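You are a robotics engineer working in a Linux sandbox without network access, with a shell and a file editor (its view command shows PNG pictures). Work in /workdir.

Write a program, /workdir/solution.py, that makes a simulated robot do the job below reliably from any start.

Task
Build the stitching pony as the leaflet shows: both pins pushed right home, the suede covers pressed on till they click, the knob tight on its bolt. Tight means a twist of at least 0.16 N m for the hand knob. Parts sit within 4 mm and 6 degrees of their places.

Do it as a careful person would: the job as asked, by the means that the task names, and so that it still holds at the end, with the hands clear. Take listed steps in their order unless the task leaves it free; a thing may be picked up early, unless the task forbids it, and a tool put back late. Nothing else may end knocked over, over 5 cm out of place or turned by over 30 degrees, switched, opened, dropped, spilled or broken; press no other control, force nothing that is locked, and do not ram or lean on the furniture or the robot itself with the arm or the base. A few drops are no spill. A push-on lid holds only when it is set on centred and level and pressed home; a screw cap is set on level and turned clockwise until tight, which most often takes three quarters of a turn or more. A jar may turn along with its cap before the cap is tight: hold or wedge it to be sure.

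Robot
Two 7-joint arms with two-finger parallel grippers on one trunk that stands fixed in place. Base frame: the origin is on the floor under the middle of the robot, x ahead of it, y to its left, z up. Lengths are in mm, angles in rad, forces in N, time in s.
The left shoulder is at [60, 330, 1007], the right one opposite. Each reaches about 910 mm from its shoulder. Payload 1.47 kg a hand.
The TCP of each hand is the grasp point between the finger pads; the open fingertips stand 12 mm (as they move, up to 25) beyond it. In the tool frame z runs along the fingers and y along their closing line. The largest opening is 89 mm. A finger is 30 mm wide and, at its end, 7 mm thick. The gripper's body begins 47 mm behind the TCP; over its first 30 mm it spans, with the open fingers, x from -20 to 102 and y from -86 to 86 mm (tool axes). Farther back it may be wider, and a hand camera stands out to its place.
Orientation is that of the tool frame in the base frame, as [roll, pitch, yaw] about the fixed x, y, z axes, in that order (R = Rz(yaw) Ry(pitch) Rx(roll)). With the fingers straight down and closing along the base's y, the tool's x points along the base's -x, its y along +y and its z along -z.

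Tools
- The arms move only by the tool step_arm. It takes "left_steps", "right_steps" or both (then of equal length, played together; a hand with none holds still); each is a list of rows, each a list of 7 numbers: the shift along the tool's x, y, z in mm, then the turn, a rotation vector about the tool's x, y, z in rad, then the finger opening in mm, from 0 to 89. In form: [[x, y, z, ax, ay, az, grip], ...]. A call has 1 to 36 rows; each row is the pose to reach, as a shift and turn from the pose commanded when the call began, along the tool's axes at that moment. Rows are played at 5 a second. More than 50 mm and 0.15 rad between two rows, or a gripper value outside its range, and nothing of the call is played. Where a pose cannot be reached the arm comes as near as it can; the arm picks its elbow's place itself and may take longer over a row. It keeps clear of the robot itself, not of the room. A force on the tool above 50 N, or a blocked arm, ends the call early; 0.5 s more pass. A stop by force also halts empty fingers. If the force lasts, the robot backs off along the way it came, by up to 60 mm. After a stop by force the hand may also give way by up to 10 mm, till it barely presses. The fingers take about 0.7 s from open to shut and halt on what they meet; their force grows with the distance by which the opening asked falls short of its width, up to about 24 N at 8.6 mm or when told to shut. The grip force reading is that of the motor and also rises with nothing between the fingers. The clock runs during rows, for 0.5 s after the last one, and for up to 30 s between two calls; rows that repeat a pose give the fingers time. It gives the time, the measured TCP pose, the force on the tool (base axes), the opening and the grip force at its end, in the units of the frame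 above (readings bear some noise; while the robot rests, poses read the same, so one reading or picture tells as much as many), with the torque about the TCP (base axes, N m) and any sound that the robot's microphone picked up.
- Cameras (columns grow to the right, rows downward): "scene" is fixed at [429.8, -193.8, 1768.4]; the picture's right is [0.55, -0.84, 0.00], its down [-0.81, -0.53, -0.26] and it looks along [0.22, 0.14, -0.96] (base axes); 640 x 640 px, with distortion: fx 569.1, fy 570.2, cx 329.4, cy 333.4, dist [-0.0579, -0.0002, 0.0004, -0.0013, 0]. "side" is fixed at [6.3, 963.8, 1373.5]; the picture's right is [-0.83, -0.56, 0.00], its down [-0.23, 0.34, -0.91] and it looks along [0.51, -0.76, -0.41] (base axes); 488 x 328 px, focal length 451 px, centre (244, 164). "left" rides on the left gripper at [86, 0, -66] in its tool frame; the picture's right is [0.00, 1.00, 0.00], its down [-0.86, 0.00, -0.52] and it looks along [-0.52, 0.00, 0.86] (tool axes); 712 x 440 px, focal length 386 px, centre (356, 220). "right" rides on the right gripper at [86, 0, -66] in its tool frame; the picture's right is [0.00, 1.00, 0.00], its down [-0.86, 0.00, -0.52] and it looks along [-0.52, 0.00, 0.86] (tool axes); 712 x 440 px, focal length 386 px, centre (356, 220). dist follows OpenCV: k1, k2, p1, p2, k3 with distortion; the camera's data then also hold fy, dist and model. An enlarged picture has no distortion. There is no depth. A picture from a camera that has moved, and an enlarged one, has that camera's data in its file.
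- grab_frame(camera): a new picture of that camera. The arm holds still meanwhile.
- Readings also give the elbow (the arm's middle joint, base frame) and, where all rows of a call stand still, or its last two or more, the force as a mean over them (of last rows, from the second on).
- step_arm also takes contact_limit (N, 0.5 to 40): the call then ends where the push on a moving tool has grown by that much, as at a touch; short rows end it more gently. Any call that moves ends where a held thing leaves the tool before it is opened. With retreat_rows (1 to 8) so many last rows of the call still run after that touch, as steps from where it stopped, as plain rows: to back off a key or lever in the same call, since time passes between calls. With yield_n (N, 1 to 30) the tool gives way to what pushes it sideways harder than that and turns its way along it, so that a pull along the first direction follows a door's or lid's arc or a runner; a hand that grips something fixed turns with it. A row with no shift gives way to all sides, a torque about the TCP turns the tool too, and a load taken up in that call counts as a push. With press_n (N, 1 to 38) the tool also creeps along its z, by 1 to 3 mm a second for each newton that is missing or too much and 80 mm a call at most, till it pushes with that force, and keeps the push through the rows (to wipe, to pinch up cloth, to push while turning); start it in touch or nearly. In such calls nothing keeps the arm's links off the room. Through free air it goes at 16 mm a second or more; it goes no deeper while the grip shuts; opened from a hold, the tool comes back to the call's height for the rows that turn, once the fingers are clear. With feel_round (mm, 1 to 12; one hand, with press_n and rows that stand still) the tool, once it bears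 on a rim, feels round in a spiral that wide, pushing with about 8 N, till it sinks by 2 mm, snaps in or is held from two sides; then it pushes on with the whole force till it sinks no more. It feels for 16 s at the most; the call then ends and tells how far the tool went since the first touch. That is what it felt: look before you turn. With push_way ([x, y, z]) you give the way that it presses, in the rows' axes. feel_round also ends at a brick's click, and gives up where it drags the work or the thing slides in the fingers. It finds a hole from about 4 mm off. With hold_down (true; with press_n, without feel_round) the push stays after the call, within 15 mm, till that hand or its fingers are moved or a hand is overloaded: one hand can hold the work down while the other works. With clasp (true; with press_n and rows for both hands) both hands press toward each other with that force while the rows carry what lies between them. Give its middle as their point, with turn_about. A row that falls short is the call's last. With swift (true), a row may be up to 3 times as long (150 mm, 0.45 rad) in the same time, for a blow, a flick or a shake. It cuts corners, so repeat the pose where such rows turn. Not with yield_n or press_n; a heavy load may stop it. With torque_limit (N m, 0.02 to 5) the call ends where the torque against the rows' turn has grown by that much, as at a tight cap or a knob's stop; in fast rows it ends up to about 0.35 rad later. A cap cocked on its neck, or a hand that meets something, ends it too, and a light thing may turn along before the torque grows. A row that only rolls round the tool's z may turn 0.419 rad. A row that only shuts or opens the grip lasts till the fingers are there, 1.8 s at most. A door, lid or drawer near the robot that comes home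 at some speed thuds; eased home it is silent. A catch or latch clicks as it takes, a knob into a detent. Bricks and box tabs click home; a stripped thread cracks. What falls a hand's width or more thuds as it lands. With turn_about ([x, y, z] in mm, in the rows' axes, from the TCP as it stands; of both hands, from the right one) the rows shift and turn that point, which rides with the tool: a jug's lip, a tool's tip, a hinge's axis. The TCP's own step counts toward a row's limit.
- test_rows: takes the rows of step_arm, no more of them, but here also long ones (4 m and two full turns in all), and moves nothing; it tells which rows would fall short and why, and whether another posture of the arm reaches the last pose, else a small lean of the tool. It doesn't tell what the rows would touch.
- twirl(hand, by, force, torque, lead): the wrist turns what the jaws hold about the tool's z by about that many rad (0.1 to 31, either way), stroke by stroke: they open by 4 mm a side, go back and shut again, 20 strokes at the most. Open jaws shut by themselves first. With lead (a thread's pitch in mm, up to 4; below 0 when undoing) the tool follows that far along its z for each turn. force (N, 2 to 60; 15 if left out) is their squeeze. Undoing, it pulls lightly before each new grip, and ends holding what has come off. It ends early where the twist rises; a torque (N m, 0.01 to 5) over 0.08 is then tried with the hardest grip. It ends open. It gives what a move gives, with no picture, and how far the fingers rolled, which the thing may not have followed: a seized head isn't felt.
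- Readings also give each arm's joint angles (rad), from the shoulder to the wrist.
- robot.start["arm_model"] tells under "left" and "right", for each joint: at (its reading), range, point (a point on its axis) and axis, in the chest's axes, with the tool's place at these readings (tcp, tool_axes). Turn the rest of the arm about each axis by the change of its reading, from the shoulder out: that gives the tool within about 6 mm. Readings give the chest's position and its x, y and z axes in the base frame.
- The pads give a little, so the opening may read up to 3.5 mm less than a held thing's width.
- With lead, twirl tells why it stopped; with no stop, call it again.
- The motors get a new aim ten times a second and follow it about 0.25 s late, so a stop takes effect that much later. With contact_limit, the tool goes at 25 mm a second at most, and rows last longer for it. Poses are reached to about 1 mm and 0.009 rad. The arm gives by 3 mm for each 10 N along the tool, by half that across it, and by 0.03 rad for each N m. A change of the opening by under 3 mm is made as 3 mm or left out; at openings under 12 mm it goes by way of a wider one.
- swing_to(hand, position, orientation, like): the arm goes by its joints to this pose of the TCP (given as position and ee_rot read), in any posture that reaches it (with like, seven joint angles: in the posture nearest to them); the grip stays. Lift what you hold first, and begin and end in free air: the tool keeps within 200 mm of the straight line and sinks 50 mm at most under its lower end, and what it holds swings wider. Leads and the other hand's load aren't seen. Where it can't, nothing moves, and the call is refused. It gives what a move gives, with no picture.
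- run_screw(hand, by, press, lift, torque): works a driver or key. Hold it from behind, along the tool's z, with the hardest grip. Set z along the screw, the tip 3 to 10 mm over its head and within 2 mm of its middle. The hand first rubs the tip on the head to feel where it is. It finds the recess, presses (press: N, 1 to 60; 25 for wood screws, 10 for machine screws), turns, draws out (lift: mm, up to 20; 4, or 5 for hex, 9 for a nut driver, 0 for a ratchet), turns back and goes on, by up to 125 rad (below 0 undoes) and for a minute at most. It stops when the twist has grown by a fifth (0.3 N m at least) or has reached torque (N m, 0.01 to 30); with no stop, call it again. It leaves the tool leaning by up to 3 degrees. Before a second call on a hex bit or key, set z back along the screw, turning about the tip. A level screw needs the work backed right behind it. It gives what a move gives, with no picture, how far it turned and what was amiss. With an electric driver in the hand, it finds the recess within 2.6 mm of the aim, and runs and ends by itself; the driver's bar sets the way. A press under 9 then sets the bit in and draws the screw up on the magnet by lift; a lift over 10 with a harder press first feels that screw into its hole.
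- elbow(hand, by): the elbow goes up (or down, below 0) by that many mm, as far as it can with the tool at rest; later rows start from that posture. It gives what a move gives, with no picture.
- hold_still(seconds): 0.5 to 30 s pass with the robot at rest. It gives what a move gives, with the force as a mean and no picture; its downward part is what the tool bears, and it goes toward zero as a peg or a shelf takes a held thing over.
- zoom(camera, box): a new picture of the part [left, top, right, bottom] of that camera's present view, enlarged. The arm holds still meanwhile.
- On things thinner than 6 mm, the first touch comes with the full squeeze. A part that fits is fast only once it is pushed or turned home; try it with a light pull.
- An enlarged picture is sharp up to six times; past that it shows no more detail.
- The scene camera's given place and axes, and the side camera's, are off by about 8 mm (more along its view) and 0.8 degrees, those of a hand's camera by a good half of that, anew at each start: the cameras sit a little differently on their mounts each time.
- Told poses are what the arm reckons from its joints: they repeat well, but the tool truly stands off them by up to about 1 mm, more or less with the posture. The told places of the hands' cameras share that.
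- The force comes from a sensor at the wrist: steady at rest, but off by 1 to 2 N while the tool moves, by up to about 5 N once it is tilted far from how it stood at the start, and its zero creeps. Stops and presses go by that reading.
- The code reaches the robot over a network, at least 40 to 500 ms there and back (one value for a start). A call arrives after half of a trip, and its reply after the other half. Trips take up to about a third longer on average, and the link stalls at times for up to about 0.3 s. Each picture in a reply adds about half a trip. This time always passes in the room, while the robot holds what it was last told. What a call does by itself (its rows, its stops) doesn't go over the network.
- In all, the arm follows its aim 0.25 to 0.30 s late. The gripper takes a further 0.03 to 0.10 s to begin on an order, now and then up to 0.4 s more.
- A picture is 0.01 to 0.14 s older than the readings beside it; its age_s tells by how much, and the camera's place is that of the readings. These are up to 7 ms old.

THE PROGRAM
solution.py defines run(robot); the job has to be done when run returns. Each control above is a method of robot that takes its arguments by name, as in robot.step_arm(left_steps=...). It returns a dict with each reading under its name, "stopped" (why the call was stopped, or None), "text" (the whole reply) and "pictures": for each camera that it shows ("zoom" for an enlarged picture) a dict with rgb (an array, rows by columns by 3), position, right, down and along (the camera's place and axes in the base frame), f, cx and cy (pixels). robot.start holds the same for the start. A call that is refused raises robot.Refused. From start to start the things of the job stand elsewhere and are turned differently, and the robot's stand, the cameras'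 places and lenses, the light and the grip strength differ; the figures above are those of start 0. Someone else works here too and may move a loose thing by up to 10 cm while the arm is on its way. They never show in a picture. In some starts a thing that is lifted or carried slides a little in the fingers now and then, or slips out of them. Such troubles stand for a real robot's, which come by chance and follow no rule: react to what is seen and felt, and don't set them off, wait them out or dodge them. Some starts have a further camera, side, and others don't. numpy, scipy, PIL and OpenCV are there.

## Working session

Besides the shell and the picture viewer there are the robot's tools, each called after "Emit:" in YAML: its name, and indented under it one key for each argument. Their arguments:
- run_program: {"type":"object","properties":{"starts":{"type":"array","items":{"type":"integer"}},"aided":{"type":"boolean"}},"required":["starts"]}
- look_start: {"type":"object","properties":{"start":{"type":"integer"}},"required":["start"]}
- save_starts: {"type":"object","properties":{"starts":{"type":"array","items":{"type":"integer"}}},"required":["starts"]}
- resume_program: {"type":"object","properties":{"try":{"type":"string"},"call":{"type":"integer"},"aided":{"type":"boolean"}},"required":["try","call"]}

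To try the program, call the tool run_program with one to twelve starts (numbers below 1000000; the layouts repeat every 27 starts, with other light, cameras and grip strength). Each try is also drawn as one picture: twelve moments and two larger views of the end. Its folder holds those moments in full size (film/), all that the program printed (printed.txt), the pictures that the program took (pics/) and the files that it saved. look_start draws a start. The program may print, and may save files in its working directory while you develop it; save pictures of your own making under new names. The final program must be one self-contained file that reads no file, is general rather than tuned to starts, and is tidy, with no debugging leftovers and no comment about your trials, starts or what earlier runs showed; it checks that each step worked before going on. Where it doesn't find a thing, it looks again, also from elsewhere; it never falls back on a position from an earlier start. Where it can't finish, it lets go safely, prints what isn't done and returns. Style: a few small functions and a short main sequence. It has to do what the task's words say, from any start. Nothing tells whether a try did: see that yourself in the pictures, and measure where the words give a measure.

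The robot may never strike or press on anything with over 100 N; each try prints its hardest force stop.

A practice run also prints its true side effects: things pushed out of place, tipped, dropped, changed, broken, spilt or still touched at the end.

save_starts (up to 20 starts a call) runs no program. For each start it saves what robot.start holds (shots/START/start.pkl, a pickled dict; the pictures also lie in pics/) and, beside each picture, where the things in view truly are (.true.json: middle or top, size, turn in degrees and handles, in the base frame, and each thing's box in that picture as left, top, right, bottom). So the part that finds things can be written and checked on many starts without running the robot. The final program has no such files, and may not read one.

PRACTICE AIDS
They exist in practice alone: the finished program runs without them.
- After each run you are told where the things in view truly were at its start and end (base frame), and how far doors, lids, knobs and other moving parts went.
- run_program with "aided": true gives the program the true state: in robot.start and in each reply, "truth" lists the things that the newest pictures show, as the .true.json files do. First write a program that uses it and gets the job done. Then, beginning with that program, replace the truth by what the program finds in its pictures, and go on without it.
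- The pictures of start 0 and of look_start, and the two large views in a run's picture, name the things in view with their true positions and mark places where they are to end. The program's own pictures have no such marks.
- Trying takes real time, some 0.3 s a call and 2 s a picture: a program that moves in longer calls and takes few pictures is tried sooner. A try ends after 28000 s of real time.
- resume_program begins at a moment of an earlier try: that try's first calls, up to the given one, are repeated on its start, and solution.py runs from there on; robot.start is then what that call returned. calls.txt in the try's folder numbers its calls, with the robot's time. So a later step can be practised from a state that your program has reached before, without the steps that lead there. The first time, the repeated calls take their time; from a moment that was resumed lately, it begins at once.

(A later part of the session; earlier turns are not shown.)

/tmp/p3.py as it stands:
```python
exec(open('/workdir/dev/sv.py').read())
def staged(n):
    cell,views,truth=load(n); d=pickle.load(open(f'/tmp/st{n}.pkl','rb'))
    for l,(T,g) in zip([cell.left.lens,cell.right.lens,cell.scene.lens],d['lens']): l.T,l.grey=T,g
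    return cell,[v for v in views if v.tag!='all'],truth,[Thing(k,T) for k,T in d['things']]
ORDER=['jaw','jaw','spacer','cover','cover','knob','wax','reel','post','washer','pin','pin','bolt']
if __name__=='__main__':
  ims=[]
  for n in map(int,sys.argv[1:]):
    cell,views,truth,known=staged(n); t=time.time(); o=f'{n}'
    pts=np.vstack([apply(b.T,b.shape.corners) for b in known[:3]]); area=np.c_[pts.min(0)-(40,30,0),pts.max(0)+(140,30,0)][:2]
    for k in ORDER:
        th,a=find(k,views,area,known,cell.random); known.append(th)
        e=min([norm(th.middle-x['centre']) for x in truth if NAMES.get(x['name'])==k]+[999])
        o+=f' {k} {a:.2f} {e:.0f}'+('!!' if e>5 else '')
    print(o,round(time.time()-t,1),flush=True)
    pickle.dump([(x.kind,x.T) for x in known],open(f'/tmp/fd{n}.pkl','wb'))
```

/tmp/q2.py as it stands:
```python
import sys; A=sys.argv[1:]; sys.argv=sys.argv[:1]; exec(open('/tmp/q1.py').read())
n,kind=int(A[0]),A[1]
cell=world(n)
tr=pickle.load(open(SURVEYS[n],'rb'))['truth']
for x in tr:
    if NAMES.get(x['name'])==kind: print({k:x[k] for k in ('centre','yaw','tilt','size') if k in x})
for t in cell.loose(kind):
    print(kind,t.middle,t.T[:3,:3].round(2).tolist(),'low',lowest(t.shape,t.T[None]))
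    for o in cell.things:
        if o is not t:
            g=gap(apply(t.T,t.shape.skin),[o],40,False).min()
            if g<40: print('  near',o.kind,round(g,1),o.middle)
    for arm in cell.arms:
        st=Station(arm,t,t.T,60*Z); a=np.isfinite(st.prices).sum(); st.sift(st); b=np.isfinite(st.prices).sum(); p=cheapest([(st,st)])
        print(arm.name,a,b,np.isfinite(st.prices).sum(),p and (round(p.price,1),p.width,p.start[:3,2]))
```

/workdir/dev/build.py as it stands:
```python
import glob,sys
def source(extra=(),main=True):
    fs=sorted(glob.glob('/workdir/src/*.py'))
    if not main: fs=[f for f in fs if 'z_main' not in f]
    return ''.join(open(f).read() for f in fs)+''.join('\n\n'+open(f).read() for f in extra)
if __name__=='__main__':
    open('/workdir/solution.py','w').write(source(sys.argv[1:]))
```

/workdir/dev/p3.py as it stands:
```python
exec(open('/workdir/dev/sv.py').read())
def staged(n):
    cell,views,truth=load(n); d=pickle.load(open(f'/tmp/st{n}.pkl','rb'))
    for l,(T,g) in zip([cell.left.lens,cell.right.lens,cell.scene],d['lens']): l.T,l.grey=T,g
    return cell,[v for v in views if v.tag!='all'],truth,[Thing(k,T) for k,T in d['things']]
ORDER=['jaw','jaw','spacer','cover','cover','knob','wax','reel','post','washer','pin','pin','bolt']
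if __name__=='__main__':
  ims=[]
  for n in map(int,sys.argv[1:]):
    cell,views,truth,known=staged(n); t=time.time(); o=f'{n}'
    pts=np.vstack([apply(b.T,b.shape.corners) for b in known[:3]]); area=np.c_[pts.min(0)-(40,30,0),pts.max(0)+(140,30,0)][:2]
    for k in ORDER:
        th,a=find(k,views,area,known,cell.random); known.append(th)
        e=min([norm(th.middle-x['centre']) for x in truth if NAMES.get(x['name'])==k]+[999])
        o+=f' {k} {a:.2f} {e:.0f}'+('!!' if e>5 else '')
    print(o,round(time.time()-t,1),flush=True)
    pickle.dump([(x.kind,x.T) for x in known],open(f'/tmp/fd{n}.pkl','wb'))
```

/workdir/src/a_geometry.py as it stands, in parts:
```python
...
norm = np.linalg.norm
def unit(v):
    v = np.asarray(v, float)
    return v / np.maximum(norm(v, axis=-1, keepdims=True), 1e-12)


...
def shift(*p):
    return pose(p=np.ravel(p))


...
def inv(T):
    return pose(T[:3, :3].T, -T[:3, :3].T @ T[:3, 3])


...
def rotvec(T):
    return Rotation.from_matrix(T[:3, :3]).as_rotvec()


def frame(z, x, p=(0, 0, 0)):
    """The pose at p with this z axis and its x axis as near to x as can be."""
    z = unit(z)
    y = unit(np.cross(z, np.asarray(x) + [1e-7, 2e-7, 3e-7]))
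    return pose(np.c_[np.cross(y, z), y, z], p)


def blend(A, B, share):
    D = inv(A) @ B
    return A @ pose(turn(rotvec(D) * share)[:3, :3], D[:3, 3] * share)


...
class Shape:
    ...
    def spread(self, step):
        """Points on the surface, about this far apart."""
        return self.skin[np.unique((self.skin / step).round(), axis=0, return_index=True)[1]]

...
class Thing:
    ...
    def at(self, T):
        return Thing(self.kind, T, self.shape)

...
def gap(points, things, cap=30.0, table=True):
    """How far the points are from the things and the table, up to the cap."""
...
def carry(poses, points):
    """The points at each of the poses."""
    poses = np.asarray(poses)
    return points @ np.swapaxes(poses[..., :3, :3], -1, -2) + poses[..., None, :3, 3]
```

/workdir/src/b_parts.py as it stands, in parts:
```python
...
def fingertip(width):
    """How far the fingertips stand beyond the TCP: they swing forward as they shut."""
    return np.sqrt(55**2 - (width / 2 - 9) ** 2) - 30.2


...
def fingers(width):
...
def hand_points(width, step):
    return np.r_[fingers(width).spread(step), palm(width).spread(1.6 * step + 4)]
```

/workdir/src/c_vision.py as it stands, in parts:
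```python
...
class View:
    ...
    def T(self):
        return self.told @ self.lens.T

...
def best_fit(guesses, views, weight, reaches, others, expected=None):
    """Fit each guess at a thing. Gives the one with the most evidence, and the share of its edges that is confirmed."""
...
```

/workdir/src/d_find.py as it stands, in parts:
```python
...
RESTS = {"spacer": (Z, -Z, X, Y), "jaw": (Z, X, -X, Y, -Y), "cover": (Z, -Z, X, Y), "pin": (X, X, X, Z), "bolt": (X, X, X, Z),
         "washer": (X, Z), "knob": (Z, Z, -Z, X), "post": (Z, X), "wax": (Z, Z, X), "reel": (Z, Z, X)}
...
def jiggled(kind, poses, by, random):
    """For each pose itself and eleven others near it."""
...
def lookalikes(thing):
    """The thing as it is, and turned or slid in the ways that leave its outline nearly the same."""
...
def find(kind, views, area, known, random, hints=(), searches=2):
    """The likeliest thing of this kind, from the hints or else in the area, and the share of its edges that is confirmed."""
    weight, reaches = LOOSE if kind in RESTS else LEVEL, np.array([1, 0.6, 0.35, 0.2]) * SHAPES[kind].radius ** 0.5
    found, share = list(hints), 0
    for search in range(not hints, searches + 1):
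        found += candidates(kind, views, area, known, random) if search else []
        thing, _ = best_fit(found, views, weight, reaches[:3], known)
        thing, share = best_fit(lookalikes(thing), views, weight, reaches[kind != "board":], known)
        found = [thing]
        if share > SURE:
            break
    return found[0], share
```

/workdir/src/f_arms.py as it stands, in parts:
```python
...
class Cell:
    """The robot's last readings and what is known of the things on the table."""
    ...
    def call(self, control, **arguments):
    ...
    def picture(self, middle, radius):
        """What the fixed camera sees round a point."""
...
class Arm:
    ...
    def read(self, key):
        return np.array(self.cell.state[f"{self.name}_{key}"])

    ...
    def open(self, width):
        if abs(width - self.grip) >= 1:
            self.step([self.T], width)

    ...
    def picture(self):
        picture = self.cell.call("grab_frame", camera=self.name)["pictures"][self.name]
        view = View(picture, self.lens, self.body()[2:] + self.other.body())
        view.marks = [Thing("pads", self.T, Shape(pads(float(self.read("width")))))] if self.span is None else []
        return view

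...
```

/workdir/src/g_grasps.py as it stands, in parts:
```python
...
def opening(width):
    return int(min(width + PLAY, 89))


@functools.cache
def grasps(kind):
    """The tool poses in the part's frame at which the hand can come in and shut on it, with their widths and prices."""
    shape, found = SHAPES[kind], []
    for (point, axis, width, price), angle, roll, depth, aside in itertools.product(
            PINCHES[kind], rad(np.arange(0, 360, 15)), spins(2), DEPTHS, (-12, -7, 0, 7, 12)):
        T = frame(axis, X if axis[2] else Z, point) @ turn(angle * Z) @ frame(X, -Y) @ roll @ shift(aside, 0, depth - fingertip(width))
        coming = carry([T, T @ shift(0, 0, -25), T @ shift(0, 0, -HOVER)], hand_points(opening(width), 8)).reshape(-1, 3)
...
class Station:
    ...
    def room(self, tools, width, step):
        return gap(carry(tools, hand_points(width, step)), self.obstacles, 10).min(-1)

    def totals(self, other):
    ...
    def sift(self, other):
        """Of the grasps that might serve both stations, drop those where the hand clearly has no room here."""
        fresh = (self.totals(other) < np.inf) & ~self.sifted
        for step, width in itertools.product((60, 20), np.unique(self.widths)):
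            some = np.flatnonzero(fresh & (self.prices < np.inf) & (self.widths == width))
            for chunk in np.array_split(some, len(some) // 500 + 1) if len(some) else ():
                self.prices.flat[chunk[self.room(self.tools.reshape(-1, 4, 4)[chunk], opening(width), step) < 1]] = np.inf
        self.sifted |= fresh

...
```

View /tmp/m.png

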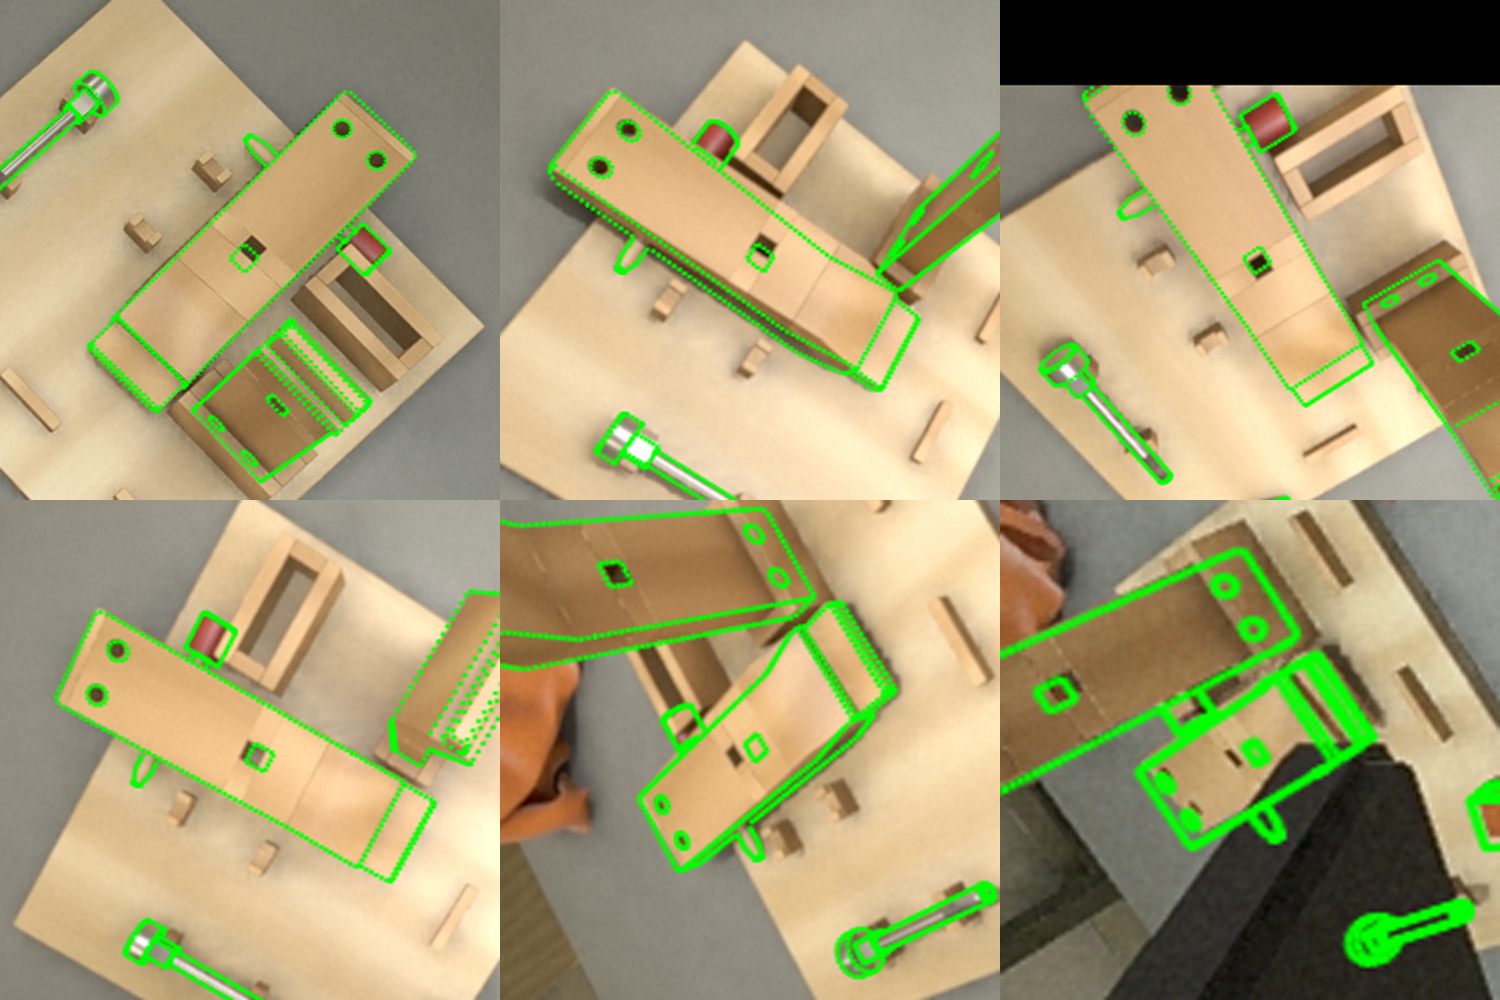

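```bash
cd /workdir; python3 - <<'E'
s=open('src/d_find.py').read()
s=s.replace('''        thing, share = best_fit(lookalikes(thing), views, weight, reaches[kind != "board":], known)
        found = [thing]
''','''        thing, share = best_fit(lookalikes(thing), views, weight, reaches[kind != "board":], known)
        if kind in RESTS and 0.4 < share < 0.8:
            thing, share = best_fit([thing.at(T) for T in jiggled(kind, thing.T[None], 4, random)], views, weight, reaches[1:], known)
        found = [thing]
''')
open('src/d_find.py','w').write(s)
s=open('src/g_grasps.py').read()
s=s.replace("itertools.product((60, 20), np.unique(self.widths))","itertools.product((60, 20, 0), np.unique(self.widths))")
s=s.replace('''        return gap(carry(tools, hand_points(width, step)), self.obstacles, 10).min(-1)
''','''        points = hand_points(width, step) if step else fingertips(width)
        return gap(carry(tools, points), self.obstacles, 10).min(-1)
''')
s=s.replace("opening(width), step) < 1]]","opening(width), step) < 1.5]]")
open('src/g_grasps.py','w').write(s)
s=open('src/b_parts.py').read()
s+='''

@functools.cache
def fingertips(width):
    points = fingers(width).spread(5)
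    return points[points[:, 2] > fingertip(width) - 4]
'''
open('src/b_parts.py','w').write(s)
E
export OMP_NUM_THREADS=1 OPENBLAS_NUM_THREADS=1
(python3 /tmp/p3.py 6 7 8 9 10 11 > /tmp/q1a.txt 2>&1 &) ; python3 /tmp/p3.py 12 13 14 15 16 18 > /tmp/q1b.txt 2>&1; sleep 10; cat /tmp/q1a.txt /tmp/q1b.txt; for a in "9 washer" "10 washer" "14 jaw"; do echo == $a; python3 /tmp/q2.py $a; done
```

```text
6 jaw 0.84 1 jaw 0.83 1 spacer 0.85 1 cover 0.79 1 cover 0.88 1 knob 0.77 1 wax 0.87 1 reel 0.78 1 post 0.83 1 washer 0.83 2 pin 0.77 2 pin 0.87 2 bolt 0.80 1 24.7
7 jaw 0.71 2 jaw 0.73 1 spacer 0.83 1 cover 0.79 1 cover 0.83 1 knob 0.79 1 wax 0.84 2 reel 0.76 2 post 0.82 1 washer 0.77 3 pin 0.77 3 pin 0.64 1 bolt 0.71 2 29.9
8 jaw 0.83 1 jaw 0.86 1 spacer 0.92 1 cover 0.80 1 cover 0.92 1 knob 0.81 1 wax 0.87 1 reel 0.80 1 post 0.86 1 washer 0.81 1 pin 0.55 51!! pin 0.81 1 bolt 0.81 2 26.7
9 jaw 0.77 1 jaw 0.85 1 spacer 0.88 1 cover 0.86 1 cover 0.89 1 knob 0.82 0 wax 0.85 1 reel 0.79 1 post 0.86 0 washer 0.81 1 pin 0.76 2 pin 0.83 1 bolt 0.78 1 24.5
10 jaw 0.82 1 jaw 0.85 1 spacer 0.87 1 cover 0.78 2 cover 0.90 0 knob 0.80 1 wax 0.85 1 reel 0.79 2 post 0.86 1 washer 0.81 2 pin 0.80 1 pin 0.80 2 bolt 0.78 2 26.9
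11 jaw 0.79 1 jaw 0.79 2 spacer 0.80 2 cover 0.85 1 cover 0.75 2 knob 0.78 2 wax 0.79 1 reel 0.75 1 post 0.78 1 washer 0.82 1 pin 0.75 2 pin 0.79 1 bolt 0.76 3 31.0
12 jaw 0.80 1 jaw 0.78 2 spacer 0.86 2 cover 0.88 2 cover 0.84 2 knob 0.78 1 wax 0.84 1 reel 0.79 1 post 0.82 1 washer 0.81 2 pin 0.82 2 pin 0.78 0 bolt 0.72 2 29.2
13 jaw 0.85 1 jaw 0.80 1 spacer 0.90 1 cover 0.79 2 cover 0.85 1 knob 0.77 1 wax 0.79 1 reel 0.75 0 post 0.75 2 washer 0.77 1 pin 0.79 1 pin 0.76 0 bolt 0.76 2 34.0
14 jaw 0.79 2 jaw 0.74 1 spacer 0.79 2 cover 0.75 2 cover 0.77 2 knob 0.78 2 wax 0.81 2 reel 0.70 2 post 0.74 2 washer 0.76 2 pin 0.69 2 pin 0.76 1 bolt 0.72 2 36.7
15 jaw 0.73 4 jaw 0.73 2 spacer 0.73 3 cover 0.78 4 cover 0.72 4 knob 0.75 2 wax 0.71 2 reel 0.72 3 post 0.80 3 washer 0.72 3 pin 0.54 36!! pin 0.76 2 bolt 0.72 3 40.6
16 jaw 0.76 0 jaw 0.82 1 spacer 0.88 1 cover 0.87 1 cover 0.90 2 knob 0.80 1 wax 0.83 1 reel 0.77 1 post 0.84 1 washer 0.82 2 pin 0.84 2 pin 0.76 1 bolt 0.43 43!! 29.2
18 jaw 0.63 2 jaw 0.73 2 spacer 0.70 1 cover 0.72 2 cover 0.81 1 knob 0.80 2 wax 0.71 2 reel 0.72 1 post 0.78 1 washer 0.80 1 pin 0.70 1 pin 0.71 1 bolt 0.69 5 32.5
== 9 washer
{'centre': [588.0, -305.0, 763.0], 'yaw': 179.0, 'tilt': 90, 'size': [27.0, 27.0, 6.0]}
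washer [ 587.65 -304.97  762.51] [[-0.43, -0.9, -0.02], [-0.02, 0.04, -1.0], [0.9, -0.43, -0.04]] low [748.76]
  near parts board 0 [ 601.6  -381.05  753.35]
  near knob 28 [ 593.98 -354.41  762.2 ]
left 1388 132 96 (np.float64(9.2), np.float64(27.4), array([ 0.06, -0.68, -0.73]))
right 11998 2344 2294 (np.float64(4.1), np.float64(5.6), array([ 0.19,  0.03, -0.98]))
== 10 washer
{'centre': [670.0, -215.0, 763.0], 'yaw': -180.0, 'tilt': 90, 'size': [27.0, 27.0, 6.0]}
washer [ 670.13 -214.56  761.46] [[-0.03, -1.0, 0.01], [-0.02, -0.01, -1.0], [1.0, -0.03, -0.02]] low [747.72]
  near parts board 0 [ 685.35 -289.84  753.34]
left 2678 410 384 (np.float64(5.6), np.float64(5.6), array([ 0.84,  0.02, -0.54]))
right 9326 1836 1795 (np.float64(3.7), np.float64(5.6), array([ 0.03,  0.02, -1.  ]))
== 14 jaw
{'centre': [661.0, 246.0, 763.0], 'yaw': -32.0, 'tilt': 87, 'size': [30.0, 50.0, 190.0]}
{'centre': [723.0, 167.0, 844.0], 'yaw': -91.0, 'tilt': 0, 'size': [30.0, 50.0, 190.0]}
jaw [723.84 168.13 845.03] [[-0.02, 1.0, -0.0], [-1.0, -0.02, -0.01], [-0.01, 0.0, 1.0]] low [749.94]
  near jaw board 0 [640.08 196.71 757.67]
  near jaw 10 [661.64 246.19 762.78]
left 1076 999 997 (np.float64(2.1), np.int64(50), array([-0.01, -0.49, -0.87]))
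right 378 355 354 (np.float64(2.7), np.int64(16), array([ 0.87, -0.02, -0.5 ]))
jaw [661.64 246.19 762.78] [[0.06, 1.0, 0.02], [-0.04, 0.02, -1.0], [-1.0, 0.06, 0.04]] low [748.97]
  near jaw board 0 [640.08 196.71 757.67]
  near jaw 10 [723.84 168.13 845.03]
  near pin 0 [663.21 292.53 755.61]
left 1049 43 25 (np.float64(4.6), np.int64(50), array([ 0.06, -0.53, -0.84]))
right 199 0 0 None
```

```bash
cd /workdir; grep -rh "heard" runs/*/printed.txt | sed 's/.*heard/heard/' | sort | uniq -c | head; cat /tmp/e7.py | head -60; grep -h "stopped\|CONTACT" -r runs/*/printed.txt | sed 's/.* w[0-9.]* //' | cut -c1-200 | sort | uniq -c | sort -rn | head -20
```

```text
      1 heard: snap
def run(robot):
    cell=restore(robot,'pinheld0'); N[0]=164; base=cell.all('base')[0]; cell.left.carry(None); cell.left.grip=89.; cell.right.grip=31.
    base.T=shift(594,-54,740)@turn(rad(-90)*Z); cell.all('spacer')[0].T=base.T@SEAT['spacer']
    for k,S in enumerate((np.eye(4),HALF_TURN)): cell.all('pin')[k].T=base.T@S@SEAT['pin']; cell.all('jaw')[k].T=base.T@S@SEAT['jaw']
    cell.left.park(); cell.right.park()
    for k,cover in [(1,cell.all('cover')[1])]:
        arm=cell.left; vs=refine(arm,cover); draw(vs[1],[cover],f'cover{k}'); jaw=cell.all('jaw')[1-k]; goal=jaw.T@shift(14,0,170)
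        arm,w,tool,end=plan(cell,cover,goal,35*Z,arms=[arm]); pick(arm,cover,tool,w,60*Z); spin=inv(jaw.T)@nearest(goal,cover,end,arm)
        arm.go(shift(0,0,35)@end,end,but=[jaw]); arm.reserve(end); v=arm.other.look(apply(goal,(0,0,25)),170,(-.7,-.7,.3)); inhand(arm,[jaw],[v]); draw(v,[cover,jaw],f'cover{k}_other')
        end=jaw.T@spin@inv(arm.hold); r=arm.line(shift(0,0,24)@end); say(arm,'above',r,end)
        for d in (16,10,6,3,1,-1,-3,-5,-7):
            r=arm.line(shift(0,0,d)@end,pace=3); say(arm,f'in {d}',r,end)
            if arm.read('force')[2]>28: break
        r=arm.line(shift(0,0,1)@end,pace=3); say(arm,'ease',r,end);r=arm.line(shift(0,0,3)@end,pace=3); say(arm,'pull',r,end); arm.line(end)
        release(arm,w); v=arm.other.picture(); fit({cover:LOOSE},[v,arm.picture()],(3,2,1.2,1.2),rest(cell,cover)); print(rel(base,cover,goal)); keep(cell,f'cover{k}')

    arm=cell.left; bolt=cell.all('bolt')[0]; arm.other.park()
    vs=[arm.look(apply(bolt.T,(0,0,10)),130,d) for d in ((0,-.5,1),(-.7,-.5,1))]; T0=bolt.T; res=[]
    for a in range(0,90,15):
        bolt.T=T0@turn(rad(a)*Z); fit({bolt:LOOSE},vs,(4,3,2,1.2,1.2),rest(cell,bolt)); res.append((agreement(bolt,vs),bolt.T)); print(a,round(res[-1][0],3),round(np.degrees(rotvec(inv(T0)@bolt.T))[2],1))
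    bolt.T=max(res,key=lambda r:r[0])[1]; draw(vs[0],[bolt],'bolt0'); draw(vs[1],[bolt],'bolt1')
    goal=base.T@SEAT['bolt']; way=-95*goal[:3,2]
    arm,w,tool,end=plan(cell,bolt,goal,way,arms=[arm]); pick(arm,bolt,tool,w,60*Z); goal=nearest(goal,bolt,end,arm); spin=inv(base.T)@goal
    arm.go(shift(way)@end,end,but=[base]); arm.reserve(end,shift(way/2)@end); v=arm.other.look(apply(goal,(0,0,-45)),170,np.array([-1,0,.4])); inhand(arm,[base],[v]); draw(v,[bolt,base],f'bolt_other'); keep(cell,'boltheld')
    goal=base.T@spin; end=goal@inv(arm.hold); r=arm.line(shift(-90*goal[:3,2])@end); say(arm,'before',r,end)
    for d in (75,60,40,20,14,10,5,2,-1):
        r=arm.line(shift(-d*goal[:3,2])@end,pace=4,contact_limit=4); say(arm,f'in {d}',r,end)
        if r['stopped']: break
    v=arm.other.picture(); inhand(arm,[base],[v]); draw(v,[bolt,base],f'bolt_in');print(rel(base,bolt,base.T@spin),show(base)); keep(cell,f'boltin')
      2 stopped in row 8 (right hand): the force on the tool changed by as much as was asked; the commanded pose now lies on the row's line, as far along as the tool got
      2 stopped in row 12 (right hand): CONTACT
      1 {'stopped': None, 'text': 'right hand would fall short: row 2 (row 2: the arm is stretched; short by 666.0 mm and 0.0 rad; no clear posture reaches the last pose from here)', 'right hand would fall sh
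      1 the right arm was stopped: stopped in row 12 (right hand): the arm was blocked (forearm on something outside); the commanded pose is now the measured one (0, -0.7, 1)
      1 the left tool went since the first touch: [0.8, 5.8, -32.6] | stopped in row 5 (left hand): it sank and bears again, or is held from two sides; the commanded pose is now the measured one
      1 the left tool went since the first touch: [0.8, 5.0, -32.4] | stopped in row 5 (left hand): it sank and bears again, or is held from two sides; the commanded pose is now the measured one
      1 the left tool went since the first touch: [-4.2, 1.4, -32.5] | stopped in row 5 (left hand): it sank and bears again, or is held from two sides; the commanded pose is now the measured one
      1 stopped: the twist at the wrist rose to the torque asked for
      1 stopped in row 9 (right hand): CONTACT
      1 stopped in row 9 (left hand): the force on the tool changed by as much as was asked; the commanded pose now lies on the row's line, as far along as the tool got
      1 stopped in row 8 (right hand): CONTACT
      1 stopped in row 8 (left hand): the force on the tool changed by as much as was asked; the commanded pose now lies on the row's line, as far along as the tool got
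      1 stopped in row 7 (right hand): the torque grew by the amount asked
      1 stopped in row 6 (right hand): the torque grew by the amount asked
      1 stopped in row 6 (right hand): CONTACT
      1 stopped in row 4 (right hand): the torque grew by the amount asked; the commanded pose is now the measured one
      1 stopped in row 4 (right hand): the torque grew by the amount asked
      1 stopped in row 13 (right hand): CONTACT
      1 stopped in row 10 (right hand): the torque grew by the amount asked
      1 stopped in row 1 (right hand): the force on the tool changed by as much as was asked; the commanded pose now lies on the row's line, as far along as the tool got
```

```bash
cd /workdir; cat /tmp/e8.py /tmp/e9.py | cut -c1-260; for d in $(ls -d runs/0{18,19,20,21,22,23}*); do echo == $d; cut -c1-220 $d/printed.txt | head -60; done | head -190
```

```text
def run(robot):
    cell=restore(robot,'cover1'); base=cell.all('base')[0]; ax=base.T[:3,0]
    arm=cell.left; bolt=cell.all('bolt')[0]; arm.other.park(); refine(arm,bolt)
    goal=base.T@SEAT['bolt']@shift(0,0,-5); way=-95*goal[:3,2]
    arm,w,tool,end=plan(cell,bolt,goal,way,arms=[arm]); pick(arm,bolt,tool,w,60*Z); goal=nearest(goal,bolt,end,arm); spin=inv(base.T)@goal
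    arm.go(shift(way)@end,end,but=[base]); arm.reserve(end,shift(way/2)@end); v=arm.other.look(apply(goal,(0,0,-45)),170,np.array([-1,0,.4])); inhand(arm,[base],[v]); draw(v,[bolt,base],f'bolt_other')
    insert(arm,base.T@spin,ax,82,3); release(arm,w); arm.other.park()
    bolt.T=base.T@SEAT['bolt']; T=poke(arm,apply(base.T@SEAT['bolt'],(0,0,-10)),ax)
    for d in (3,1,0,-1,-2):
        r=arm.line(shift(-d*ax)@T,pace=2,contact_limit=2.5); say(arm,f'poke {d}',r,T)
        if r['stopped']: break
    bolt.T=base.T@SEAT['bolt']; keep(cell,'bolt')
    arm=cell.right; washer=cell.all('washer')[0]; refine(arm,washer); goal=bolt.T@shift(0,0,65.4+6.5); way=28*ax
    arm,w,tool,end=plan(cell,washer,goal,way,arms=[arm]); pick(arm,washer,tool,w,60*Z); spin=inv(bolt.T)@nearest(goal,washer,end,arm)
    arm.go(shift(way)@end,end,but=[bolt]); inhand(arm,[bolt]); print(rel(base,bolt,base.T@SEAT['bolt'])); insert(arm,bolt.T@spin,-ax,18,4); release(arm,w); keep(cell,'washer')
    knob=cell.all('knob')[0]; vs=refine(arm,knob); draw(vs[1],[knob],'knob0'); goal=bolt.T@shift(0,0,80); way=20*ax; G=grasps('knob')[0]; only=(G[:,2,2]<-.99)&(norm(G[:,:2,3],axis=1)<1)
    price,_,w,tool,end=cheapest([(Station(arm,knob,knob.T,60*Z,only),Station(arm,knob,goal,way,only))]); pick(arm,knob,tool,w,60*Z)
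    end=frame(-ax,Z,end[:3,3]); arm.go(shift(way)@end,end,but=[bolt]); inhand(arm,[bolt]); keep(cell,'knobheld')
    end=shift(bolt.T[:3,3]+bolt.T[:3,2]*85.5-apply(end@arm.hold,(0,0,0)))@end
    arm.line(shift(4*ax)@end); r=arm.line(shift(-20*ax)@end,pace=2,contact_limit=5); say(arm,'knob touch',r,end); keep(cell,'knobon')
def run(robot):
    cell=restore(robot,'knobtight'); base=cell.all('base')[0]; ax=base.T[:3,0]
    for arm in cell.arms: arm.carry(None); arm.line(arm.T@shift(0,0,-60))
    bolt=cell.all('bolt')[0]; cell.all('washer')[0].T=base.T@SEAT['washer']; cell.all('knob')[0].T=base.T@SEAT['knob']
    group=[t for t in cell.things if np.abs(apply(inv(base.T),t.middle))[1]<40 and np.abs(apply(inv(base.T),t.middle))[0]<80]
    D=shift(585-base.T[0,3],-52-base.T[1,3],0)
    for t in group: t.T=D@t.T
    for arm in cell.arms: arm.park()
    def rebase(arm,at):
        vs=[arm.look(apply(base.T,at),200,d) for d in((0,0,1),(-.7,0,1))]; B=base.T; fit({base:LEVEL},vs,(4,3,2,1.2,1.2),rest(cell,base)); print(show(base),agreement(base,vs,cell.things))
        for t in group:
            if t is not base: t.T=base.T@inv(B)@t.T
        draw(vs[1],group,f'base{N[0]}')
    rebase(cell.right,(90,0,18))
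    for kind,z,depth,force in(('wax',8,12,6),('post',4,16,6),('reel',18,60,6)):
        t=cell.all(kind)[0]; refine(cell.right,t); goal=base.T@shift(SEAT[kind][0,3],0,z); way=(depth+15)*Z
        arm,w,tool,end=plan(cell,t,goal,way,lift=70*Z,arms=[cell.right]); arm.other.park(); pick(arm,t,tool,w,70*Z); goal=nearest(goal,t,end,arm); spin=inv(base.T)@goal
        arm.go(shift(way)@end,end,but=[base]+cell.all('post')); arm.reserve(end,shift(way/2)@end)
        vs=[] if kind=='wax' else [arm.other.look(apply(goal,(0,0,depth+5)),170,np.array([-1,.6,.6]))]; inhand(arm,[base],vs); [draw(v,[t,base],f'{kind}_other') for v in vs]
        end=base.T@spin@inv(arm.hold); arm.line(shift(way)@end); r=arm.line(shift(0,0,-8)@end,pace=3,contact_limit=force); say(arm,kind,r,end)
        r=arm.line(shift(0,0,-8)@end,pace=2,contact_limit=15); say(arm,kind,r,end)
        release(arm,w); fit({t:trust(.05,3)},[arm.picture(),arm.other.picture()],(5,3,2,1.2),rest(cell,t)); print(inv(base.T)@t.T); (arm.park() if kind=="reel" else 0); arm.other.park(); keep(cell,kind)
    cell.right.park(); cell.right.look(base.middle+60*Z,330,np.array([-1,0,.5]))
== runs/018_start17
  refine cover [852.1 129.8 746.7] rot [-125.9   -1.5 -128.1] 0.88
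Traceback (most recent call last):
  File "solution.py", line 943, in run
    arm,w,tool,end=plan(cell,cover,goal,35*Z,arms=[arm]); pick(arm,cover,tool,w,60*Z); spin=inv(jaw.T)@nearest(goal,cover,end,arm)
                   ~~~~^^^^^^^^^^^^^^^^^^^^^^^^^^^^^^^^^
  File "solution.py", line 910, in plan
    price,(a,b),w,tool,end=r
    ^^^^^^^^^^^^^^^^^^^^^^
TypeError: cannot unpack non-iterable NoneType object
== runs/019_start17
  refine cover [654.7 155.5 759.8] rot [ -0.5  -1.4 -94.6] 0.93
plan cover left 2.7 54.5 pick z [0.01, -0.02, -1.0] put z [0.0, -0.0, -1.0] 3.2 s
[176 t328] shut off [0.1 0.5 0.1] 0.2deg F[0.  0.2 0.6] M[-10.   0. -10.] w54.9 
  in hand moved [ 0.1 -0.9  2.3] [8.9 0.3 0.2] 0.84
[183 t346] above off [ 0.   0.8 24.9] 0.2deg F[0.2 0.2 0.7] M[  0.  40. -10.] w54.9 
[184 t348] in 16 off [-0.9 -2.3 15.4] 0.2deg F[0.2 0.3 0.7] M[  0. -10.  20.] w54.9 
[185 t349] in 10 off [ 0.2 -0.1 11.2] 0.3deg F[-0.2 -0.2  3.1] M[60. 20.  0.] w54.9 
[186 t350] in 6 off [0.2 0.6 7.6] 0.1deg F[-0.3  0.   4.3] M[130. -80.  60.] w54.9 
[187 t351] in 3 off [0.2 0.9 2.5] 0.4deg F[0.2 1.4 6. ] M[340. -30. 150.] w54.9 
[188 t352] in 1 off [0.3 0.2 1.9] 0.4deg F[-0.3  1.4  8.1] M[340.  10. -70.] w54.9 
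[189 t353] in -1 off [ 0.3 -0.8  1.8] 0.2deg F[0.  1.6 9.6] M[350.  80.  80.] w54.9 
[190 t354] in -3 off [ 0.  -1.6  1.2] 0.5deg F[ 0.3  1.  15.1] M[280.  20. -20.] w54.9 
[191 t355] in -5 off [ 0.2 -1.6  0.8] 0.7deg F[-1.1  0.1 20.9] M[220. 120. -10.] w54.9 
[192 t357] in -7 off [ 0.3 -1.8 -0.1] 0.4deg F[-1.  -0.8 28.6] M[ 60. 170. -10.] w54.9 heard: snap
[193 t357] ease off [ 0.  -0.4 -0.2] 0.5deg F[ 0.5 -1.9 27.1] M[-60. 100. -10.] w54.9 
[194 t358] pull off [ 0.1 -0.5 -0.2] 0.3deg F[ 1.1 -3.  22.9] M[-350.  -60.   10.] w54.9 
seat err [-2.   0.5 -0.3] [-0.3  1.3  0.5]
checkpoint cover1 199 019_start17
0 0.887 0.1
15 0.872 5.0
30 0.81 26.7
45 0.805 45.2
60 0.815 60.9
75 0.858 84.5
Traceback (most recent call last):
  File "solution.py", line 958, in run
    arm,w,tool,end=plan(cell,bolt,goal,way,arms=[arm]); pick(arm,bolt,tool,w,60*Z); goal=nearest(goal,bolt,end,arm); spin=inv(base.T)@goal
                   ~~~~^^^^^^^^^^^^^^^^^^^^^^^^^^^^^^^
  File "solution.py", line 910, in plan
    price,(a,b),w,tool,end=r
    ^^^^^^^^^^^^^^^^^^^^^^
TypeError: cannot unpack non-iterable NoneType object
== runs/020_start17
  refine bolt [566.7 256.5 765.5] rot [ 67.  -71.6  65.7] 0.81
plan bolt left 4.2 22 pick z [-0.04, -0.49, -0.87] put z [0.0, -0.5, -0.87] 4.6 s
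[211 t396] shut off [-0.  -0.2 -0.4] 0.5deg F[0.  0.  1.1] M[ 90. -10.   0.] w22.0 
  in hand moved [ 0.  -1.8 -0.5] [-0.4 -0.7 -0.7] 0.79
[218 t416] probe short -2.6  off [ 0.5 -2.6 -1.1] 0.2deg F[-0.2 -0.1  0.6] M[100. -10. -10.] w22.0 
poke -0.0833724878780614 [ 0. -1.  0.]
[225 t435] poke 3 off [0.4 3.4 0.1] 0.3deg F[0.5 0.1 0.9] M[160.  20. -90.] w0.0 
[226 t436] poke 1 off [-0.2  0.7  0. ] 0.2deg F[0.6 0.3 0.6] M[ 150.   20. -110.] w0.0 
[227 t437] poke 0 off [0.  0.4 0. ] 0.2deg F[0.  1.  0.9] M[ 150.   20. -130.] w0.0 
[228 t438] poke -1 off [ 0.1 -0.1  0. ] 0.5deg F[0.8 1.9 1. ] M[ 150.   20. -110.] w0.0 
[229 t438] poke -2 off [-0.1 -2.7  0.2] 0.4deg F[1.1 1.7 1.1] M[140.  20. -70.] w0.0 
checkpoint bolt 229 020_start17
  refine washer [ 668.2 -264.7  765.6] rot [-72.  -69.1 -70.6] 0.81
plan washer right 5.8 27.4 pick z [-0.01, -0.28, -0.96] put z [0.48, 0.26, -0.84] 3.0 s
[239 t457] shut off [ 0.8 -0.1  0.5] 0.2deg F[ 1.2 -0.2  2.1] M[110.   0.  10.] w27.3 
  in hand moved [-1.9  0.4  0.4] [0.2 0.  0.6] 0.86
seat err [0. 0. 0.] [0. 0. 0.]
[244 t469] probe short 19.3  the force on the tool changed off [  0.5 -19.3  -0.8] 0.2deg F[-0.1 -1.  -0.1] M[100.   0.  30.] w27.3 
[247 t472] probe short 17.6  the force on the tool changed off [  1.9 -17.6   0.4] 0.5deg F[ 0.  -1.5 -0.2] M[110.  20.  50.] w27.3 
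[250 t476] probe short 16.4  the force on the tool changed off [  0.6 -16.4  -1.5] 0.2deg F[ 0.  -1.   0.1] M[100.  30.  50.] w27.3 
[253 t479] probe short -1.8  off [-1.5  1.8 -1.2] 0.5deg F[ 0.3 -1.9 -0.1] M[130.  10.  70.] w27.3 
checkpoint washer 255 020_start17
  refine knob [ 662.9 -364.8  763.5] rot [  4.6   1.2 172.6] 0.88
[265 t501] shut off [-0.1  0.1  0.3] 0.2deg F[ 0.2 -0.7  0.3] M[120.  40.   0.] w36.4 
  in hand moved [0.  1.3 0.5] [ 3.7 -1.1 -2.1] 0.79
checkpoint knobheld 268 020_start17
[270 t511] knob touch off [ 0.4 11.4  0. ] 0.3deg F[-0.6 -1.1 -0.7] M[-110.  -10.  -20.] w36.0 stopped in row 12 (right hand): CONTACT
checkpoint knobon 270 020_start17
== runs/021_start17
[-0.5  0.8  0.5  1.8  1.3  1.4 -2.5] [[-0.  1.  0.]
 [ 0. -0.  1.]
 [ 1.  0. -0.]]
[271 t513] roll 2.09 at [1.5 1.1 1.9] [  0.5   0.4 119.8] Mz -0.049 L[-0.5  2.8  0.9] q7 -0.46 F[-0.1 -3.9  2.1] M[230. -50. -90.] w36.0 
clock: 512.8
left_position: [598.1, 16.8, 865.7]
left_ee_rot: [1.573, -1.044, 0.003]
left_force: [-0.5, 2.8, 0.9]
left_moment: [0.16, 0.0, -0.13]
left_width: 0.0
left_finger_force: 22.3
left_joint angles: [-0.876, 1.813, 1.405, 1.864, -0.147, 0.552, -1.203]
left_elbow: [281.0, 514.0, 927.9]
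right_position: [596.3, -130.7, 866.0]
right_ee_rot: [-1.566, 0.519, -0.003]
right_force: [-0.1, -3.9, 2.1]
right_moment: [0.23, -0.05, -0.09]
right_width: 36.0
right_finger_force: 27.8
right_joint angles: [-0.377, 0.827, 0.347, 1.784, 1.326, 1.433, -0.457]
right_elbow: [298.0, -405.0, 1169.1]
right joints allow a turn about the tool's z of: [3.491, -2.618]
chest position: [0.0, 0.0, 1007.0]
chest axes: [[1.0, 0.0, 0.0], [0.0, 1.0, 0.0], [0.0, 0.0, 1.0]]
[273 t517] roll -4.19 at [1.8 0.2 3. ] [  0.   -0.3 -91.9] Mz -0.010 L[ 0.5 -0.4  0.9] q7 -3.06 F[-0.2 -0.8  0.5] M[-50. -10. -60.] w45.8 right hand out of reach, approached as far as the arm can: row 10 (row 10: joint 2
[275 t522] roll 4.19 at [ 1.4 -0.2  6.1] [  0.3  -0.3 148.7] Mz -0.040 L[0.2 2.7 1.8] q7 0.29 F[-1.  -4.4  1.9] M[ 70. -40. -10.] w35.7 
[277 t526] roll -4.19 at [ 1.4 -0.4  7.6] [  0.4  -0.1 -92.1] Mz -0.020 L[ 0.4 -0.1  0.9] q7 -3.06 F[-0.1 -0.6  0.2] M[-10. -20. -40.] w45.5 
[279 t531] roll 4.19 at [1.  0.2 9.8] [ -0.1  -0.1 148.5] Mz -0.039 L[0.9 2.9 0.9] q7 0.28 F[-1.2 -4.9  1. ] M[100. -40. -30.] w35.7 
[281 t535] roll -4.19 at [ 2.3 -0.4 10.6] [  0.2  -0.1 -91.8] Mz -0.020 L[ 0.5 -0.2  0.7] q7 -3.06 F[-0.1 -0.6  0.4] M[-20. -20. -50.] w46.5 
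[283 t539] roll 4.19 at [ 1.7 -1.2 12.4] [  0.    0.1 148.6] Mz -0.049 L[1.  2.1 0.3] q7 0.28 F[-1.2 -3.3  1.5] M[150. -50.  30.] w34.6 
[285 t543] roll -4.19 at [ 2.  -0.5 13.2] [  0.2  -0.2 -92. ] Mz -0.020 L[ 0.5 -0.2  0.7] q7 -3.06 F[-0.1 -0.6  0.5] M[-50. -20. -40.] w45.5 
[287 t548] roll 4.19 at [ 1.2 -0.4 15.4] [  0.   -0.5 148.7] Mz -0.051 L[1.2 2.4 0.9] q7 0.28 F[-1.2 -3.5  1.1] M[130. -50.  60.] w34.6 
[289 t552] roll -4.19 at [ 1.9 -0.3 16.5] [  0.   -0.1 -91.7] Mz -0.020 L[ 0.6 -0.2  0.8] q7 -3.06 F[-0.4 -0.5  0.4] M[-40. -20. -80.] w45.5 
[291 t556] roll 4.19 at [ 0.9 -0.4 18.6] [  0.1  -0.5 148.6] Mz -0.051 L[1.1 2.5 0.9] q7 0.28 F[-1.1 -3.6  1.1] M[ 60. -50.  70.] w35.3 
[293 t560] roll -4.19 at [ 2.   0.1 18.7] [  0.1  -0.4 -92.2] Mz -0.029 L[ 0.5 -0.5  0.8] q7 -3.06 F[-0.4 -0.9  0.4] M[-30. -30. -80.] w45.8 
[295 t564] roll 4.19 at [ 1.1 -0.6 21.3] [  0.   -0.2 148.8] Mz -0.050 L[1.4 1.9 1.1] q7 0.28 F[-1.6 -3.4  1. ] M[ 30. -50.  20.] w35.7 
[297 t568] roll -4.19 at [ 2.  -0.4 21.9] [  0.3  -0.4 -92.1] Mz -0.009 L[ 0.4 -0.4  1. ] q7 -3.06 F[-0.5 -0.6  0.5] M[ -40.  -10. -100.] w46.5 
[299 t573] roll 4.19 at [ 0.7 -0.3 23.8] [ -0.1   0.1 148.2] Mz -0.040 L[0.5 1.4 0.4] q7 0.26 F[-0.1 -3.3  0.7] M[ 10. -40. -40.] w35.7 
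[300 t574] still F[ 0.2 -3.3  0.5] M[ 30. -40. -40.] w35.7 
checkpoint knobturned 300 021_start17
== runs/022_start17
[303 t579] roll -3.67 at [ -1.   -0.5 -13.3] [  0.3   0.3 149.7] Mz -0.019 L[ 0.4 -0.4  0.8] q7 -2.71 F[-0.1 -0.7  0.3] M[-30. -20. -50.] w46.5 
[305 t582] roll 3.14 at [ -0.1   0.2 -13.3] [  0.1  -0.2 -30. ] Mz -0.050 L[ 0.3 -0.3  0.8] q7 -0.22 F[-0.6 -0.6  0.4] M[-30. -50. -90.] w35.7 
[307 t586] roll -3.14 at [ -0.5  -0.9 -13.4] [  0.   -0.1 149.8] Mz -0.009 L[ 0.4 -0.2  0.7] q7 -2.72 F[-0.3 -0.8  0. ] M[ 20. -10. -70.] w46.5 
[309 t589] roll 3.14 at [ -0.4  -0.7 -13.3] [ -0.1   0.1 -30.1] Mz -0.039 L[ 0.2 -0.2  0.8] q7 -0.22 F[-0.8 -0.6  0.5] M[-40. -40. -90.] w34.6 
[311 t593] roll -3.14 at [ -0.5  -1.1 -13.6] [  0.3  -0.1 149.8] Mz -0.010 L[ 0.3 -0.2  0.7] q7 -2.71 F[ 0.  -0.6  0.5] M[-60. -10. -40.] w45.5 
[313 t595] roll 3.14 at [  1.5   0.5 -13.6] [  -0.6    0.1 -156.2] Mz -0.022 L[0.4 0.  0.6] q7 -1.99 F[ 1.9 -0.6  0.3] M[-200.  -20.   30.] w35.7 stopped in row 4 (right hand): the torque grew by the amount asked
clock: 595.0
left_position: [598.0, 16.2, 865.7]
left_ee_rot: [1.571, -1.044, 0.005]
left_force: [0.4, 0.0, 0.6]
left_moment: [0.1, 0.02, -0.08]
left_width: 0.0
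left_finger_force: 22.8
left_joint angles: [-0.873, 1.813, 1.405, 1.864, -0.145, 0.548, -1.204]
left_elbow: [281.0, 512.9, 928.1]
right_position: [595.2, -121.9, 863.8]
right_ee_rot: [1.672, -1.426, 3.034]
right_force: [1.9, -0.6, 0.3]
right_moment: [-0.2, -0.02, 0.03]
right_width: 35.7
right_finger_force: 28.4
right_joint angles: [-1.089, 1.662, 1.33, 1.899, 0.031, 0.744, -1.991]
right_elbow: [239.9, -563.9, 968.1]
right joints allow a turn about the tool's z of: [5.76, -1.396]
chest position: [0.2, 0.2, 1007.0]
chest axes: [[1.0, 0.0002, -0.0001], [-0.0002, 1.0, -0.0002], [0.0001, 0.0002, 1.0]]
stopped in row 4 (right hand): the torque grew by the amount asked; the commanded pose is now the measured one
[314 t596] still F[-0.2 -0.3  0.3] M[-200.  -10.  -30.] w35.7 
[315 t598] roll 0.50 at [  0.2  -0.9 -13.9] [  -0.2    0.4 -143.8] Mz -0.209 L[ 0.5 -0.3  0.8] q7 -1.83 F[-0.9 -0.6  0.4] M[ -20. -210.  -80.] w35.7 stopped in row 7 (right hand): the torque grew by the amount asked
[316 t599] still F[-0.9 -0.4  0.2] M[  40. -230.  -40.] w35.7 
[317 t602] roll 0.50 at [  0.4  -1.9 -14.6] [  -0.2    0.2 -121.1] Mz -0.380 L[ 0.5 -0.3  0.7] q7 -1.52 F[-0.1 -1.3  1.2] M[  10. -380.    0.] w34.3 stopped in row 10 (right hand): the torque grew by the amount asked
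[318 t604] still F[-0.1 -0.2  0.4] M[-110. -370.  -90.] w34.3 
[319 t606] roll 0.50 at [  0.   -3.8 -14.7] [   0.     0.8 -109.7] Mz -0.409 L[ 0.5 -0.3  0.7] q7 -1.37 F[ 0.7 -0.4  1.4] M[ -60. -410. -220.] w35.3 stopped in row 6 (right hand): the torque grew by the amount asked
[320 t607] still F[ 0.5 -0.6  1.1] M[ -50. -390. -200.] w35.3 
clock: 622.2
left_position: [597.9, 15.7, 865.8]
left_ee_rot: [1.571, -1.044, 0.005]
left_force: [0.5, -0.3, 0.8]
left_mean force: [0.51, -0.3, 0.82]
left_moment: [0.13, 0.01, -0.1]
left_width: 0.0
left_finger_force: 23.0
left_joint angles: [-0.873, 1.815, 1.405, 1.862, -0.145, 0.548, -1.204]
left_elbow: [281.0, 512.9, 928.1]
right_position: [598.3, -123.4, 868.3]
right_ee_rot: [-1.583, -0.436, -0.004]
right_force: [-0.3, -0.5, 0.6]
right_mean force: [-0.73, -0.54, 0.8]
right_moment: [-0.08, -0.01, -0.06]
right_width: 52.8
right_finger_force: 0.1
right_joint angles: [-0.998, 1.391, 1.201, 1.869, 0.466, 0.819, -0.991]
right_elbow: [259.0, -548.9, 1041.0]
chest position: [0.0, 0.0, 1007.0]
chest axes: [[1.0, 0.0, 0.0], [0.0, 1.0, 0.0], [0.0, 0.0, 1.0]]
fingers rolled: 0.262
strokes: 2
stopped: the twist at the wrist rose to the torque asked for
checkpoint knobtight 322 022_start17
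== runs/023_start17
base [585.7 -51.1 768.7] rot [ -0.   -0.2 -90. ] 0.9100628535795299
  refine wax [ 759.9 -360.2  762.5] rot [ -2.1  -0.9 177.2] 0.94
plan wax right 5.0 35.8 pick z [0.67, -0.27, -0.69] put z [0.46, 0.54, -0.71] 1.8 s
[341 t670] shut off [-0.4  1.1 -0.4] 0.4deg F[-0.4 -0.7  0.4] M[110.  30. 100.] w35.7 
  in hand moved [-0.7  0.2 -0.1] [-0.5 -0.   0. ] 0.94
[346 t681] wax off [ 0.   0.7 -1.3] 0.4deg F[-0.1 -1.2  1.3] M[70. 10.  0.] w35.7 stopped in row 12 (right hand): CONTACT
[347 t682] wax off [ 0.   0.6 -1.5] 0.7deg F[-2.3 -1.7 13.4] M[330. 240.  70.] w35.7 
[[ 0.9  0.3  0.  99.7]
```

```bash
cd /workdir; cat > /tmp/e10.py <<'E'
np.set_printoptions(precision=2,suppress=True,linewidth=170)
def run(robot):
    cell=Cell(robot); arm=cell.right; rng=np.random.default_rng(1)
    cmd=[arm.T]
    def raw(poses,**k):
        rows=[[*D[:3,3].tolist(),*rotvec(D).tolist(),60.] for D in [inv(cmd[0])@T for T in poses]]
        r=cell.call('step_arm',right_steps=rows,**k); cmd[0]=poses[-1]; return r
    def line(T,pace,rep=0,**k):
        D=inv(cmd[0])@T; n=int(max(norm(D[:3,3])/pace,norm(rotvec(D))/.12))+1
        t=cell.state['clock']; raw([blend(cmd[0],T,(i+1)/n) for i in range(n)]+[T]*rep,**k); return cell.state['clock']-t
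    def err(): return np.r_[arm.T[:3,3]-cmd[0][:3,3],np.degrees(norm(rotvec(inv(cmd[0])@arm.T)))]
    for name,H in (('down',frame(-Z,X,(520,-100,1010))),('tilt',frame((0.2,0.75,-0.64),Z,(560,-150,1010)))):
        line(H,35)
        for pace,dist,rep in [(35,34,0),(35,34,0),(35,34,2),(35,34,2),(10,19,0),(10,19,0),(10,19,1),(10,19,1),(3,5,0),(3,5,0),(3,5,1),(3,1.2,0),(3,1.2,0),(3,1.2,1),(3,1.2,1)]:
            d=unit(rng.normal(size=3)*(1,1,.3)); d*=-np.sign(d@(cmd[0][:3,3]-H[:3,3])+1e-9)
            dt=line(shift(dist*d)@cmd[0],pace,rep); e=err(); cell.call('hold_still',seconds=0.5); e2=err(); cell.call('hold_still',seconds=0.5)
            print(name,pace,dist,rep,'d',d,'dt %.2f'%dt,e,e2,err()[3:],norm(err()[:3]).round(2))
        for k in range(6):
            line(shift(0,0,-6*(-1)**(k//3))@cmd[0],1.6,contact_limit=10); print('  push',err(),arm.read('force'))
    r=cell.call('grab_frame',camera='right'); print(list(r), r['pictures']['right']['rgb'].shape)
    v=cell.picture(np.array([600,0,760.]),110); print(v.levels[0].shape,v.f)
E
python3 dev/build.py /tmp/e10.py
```

```text
(no output)
```

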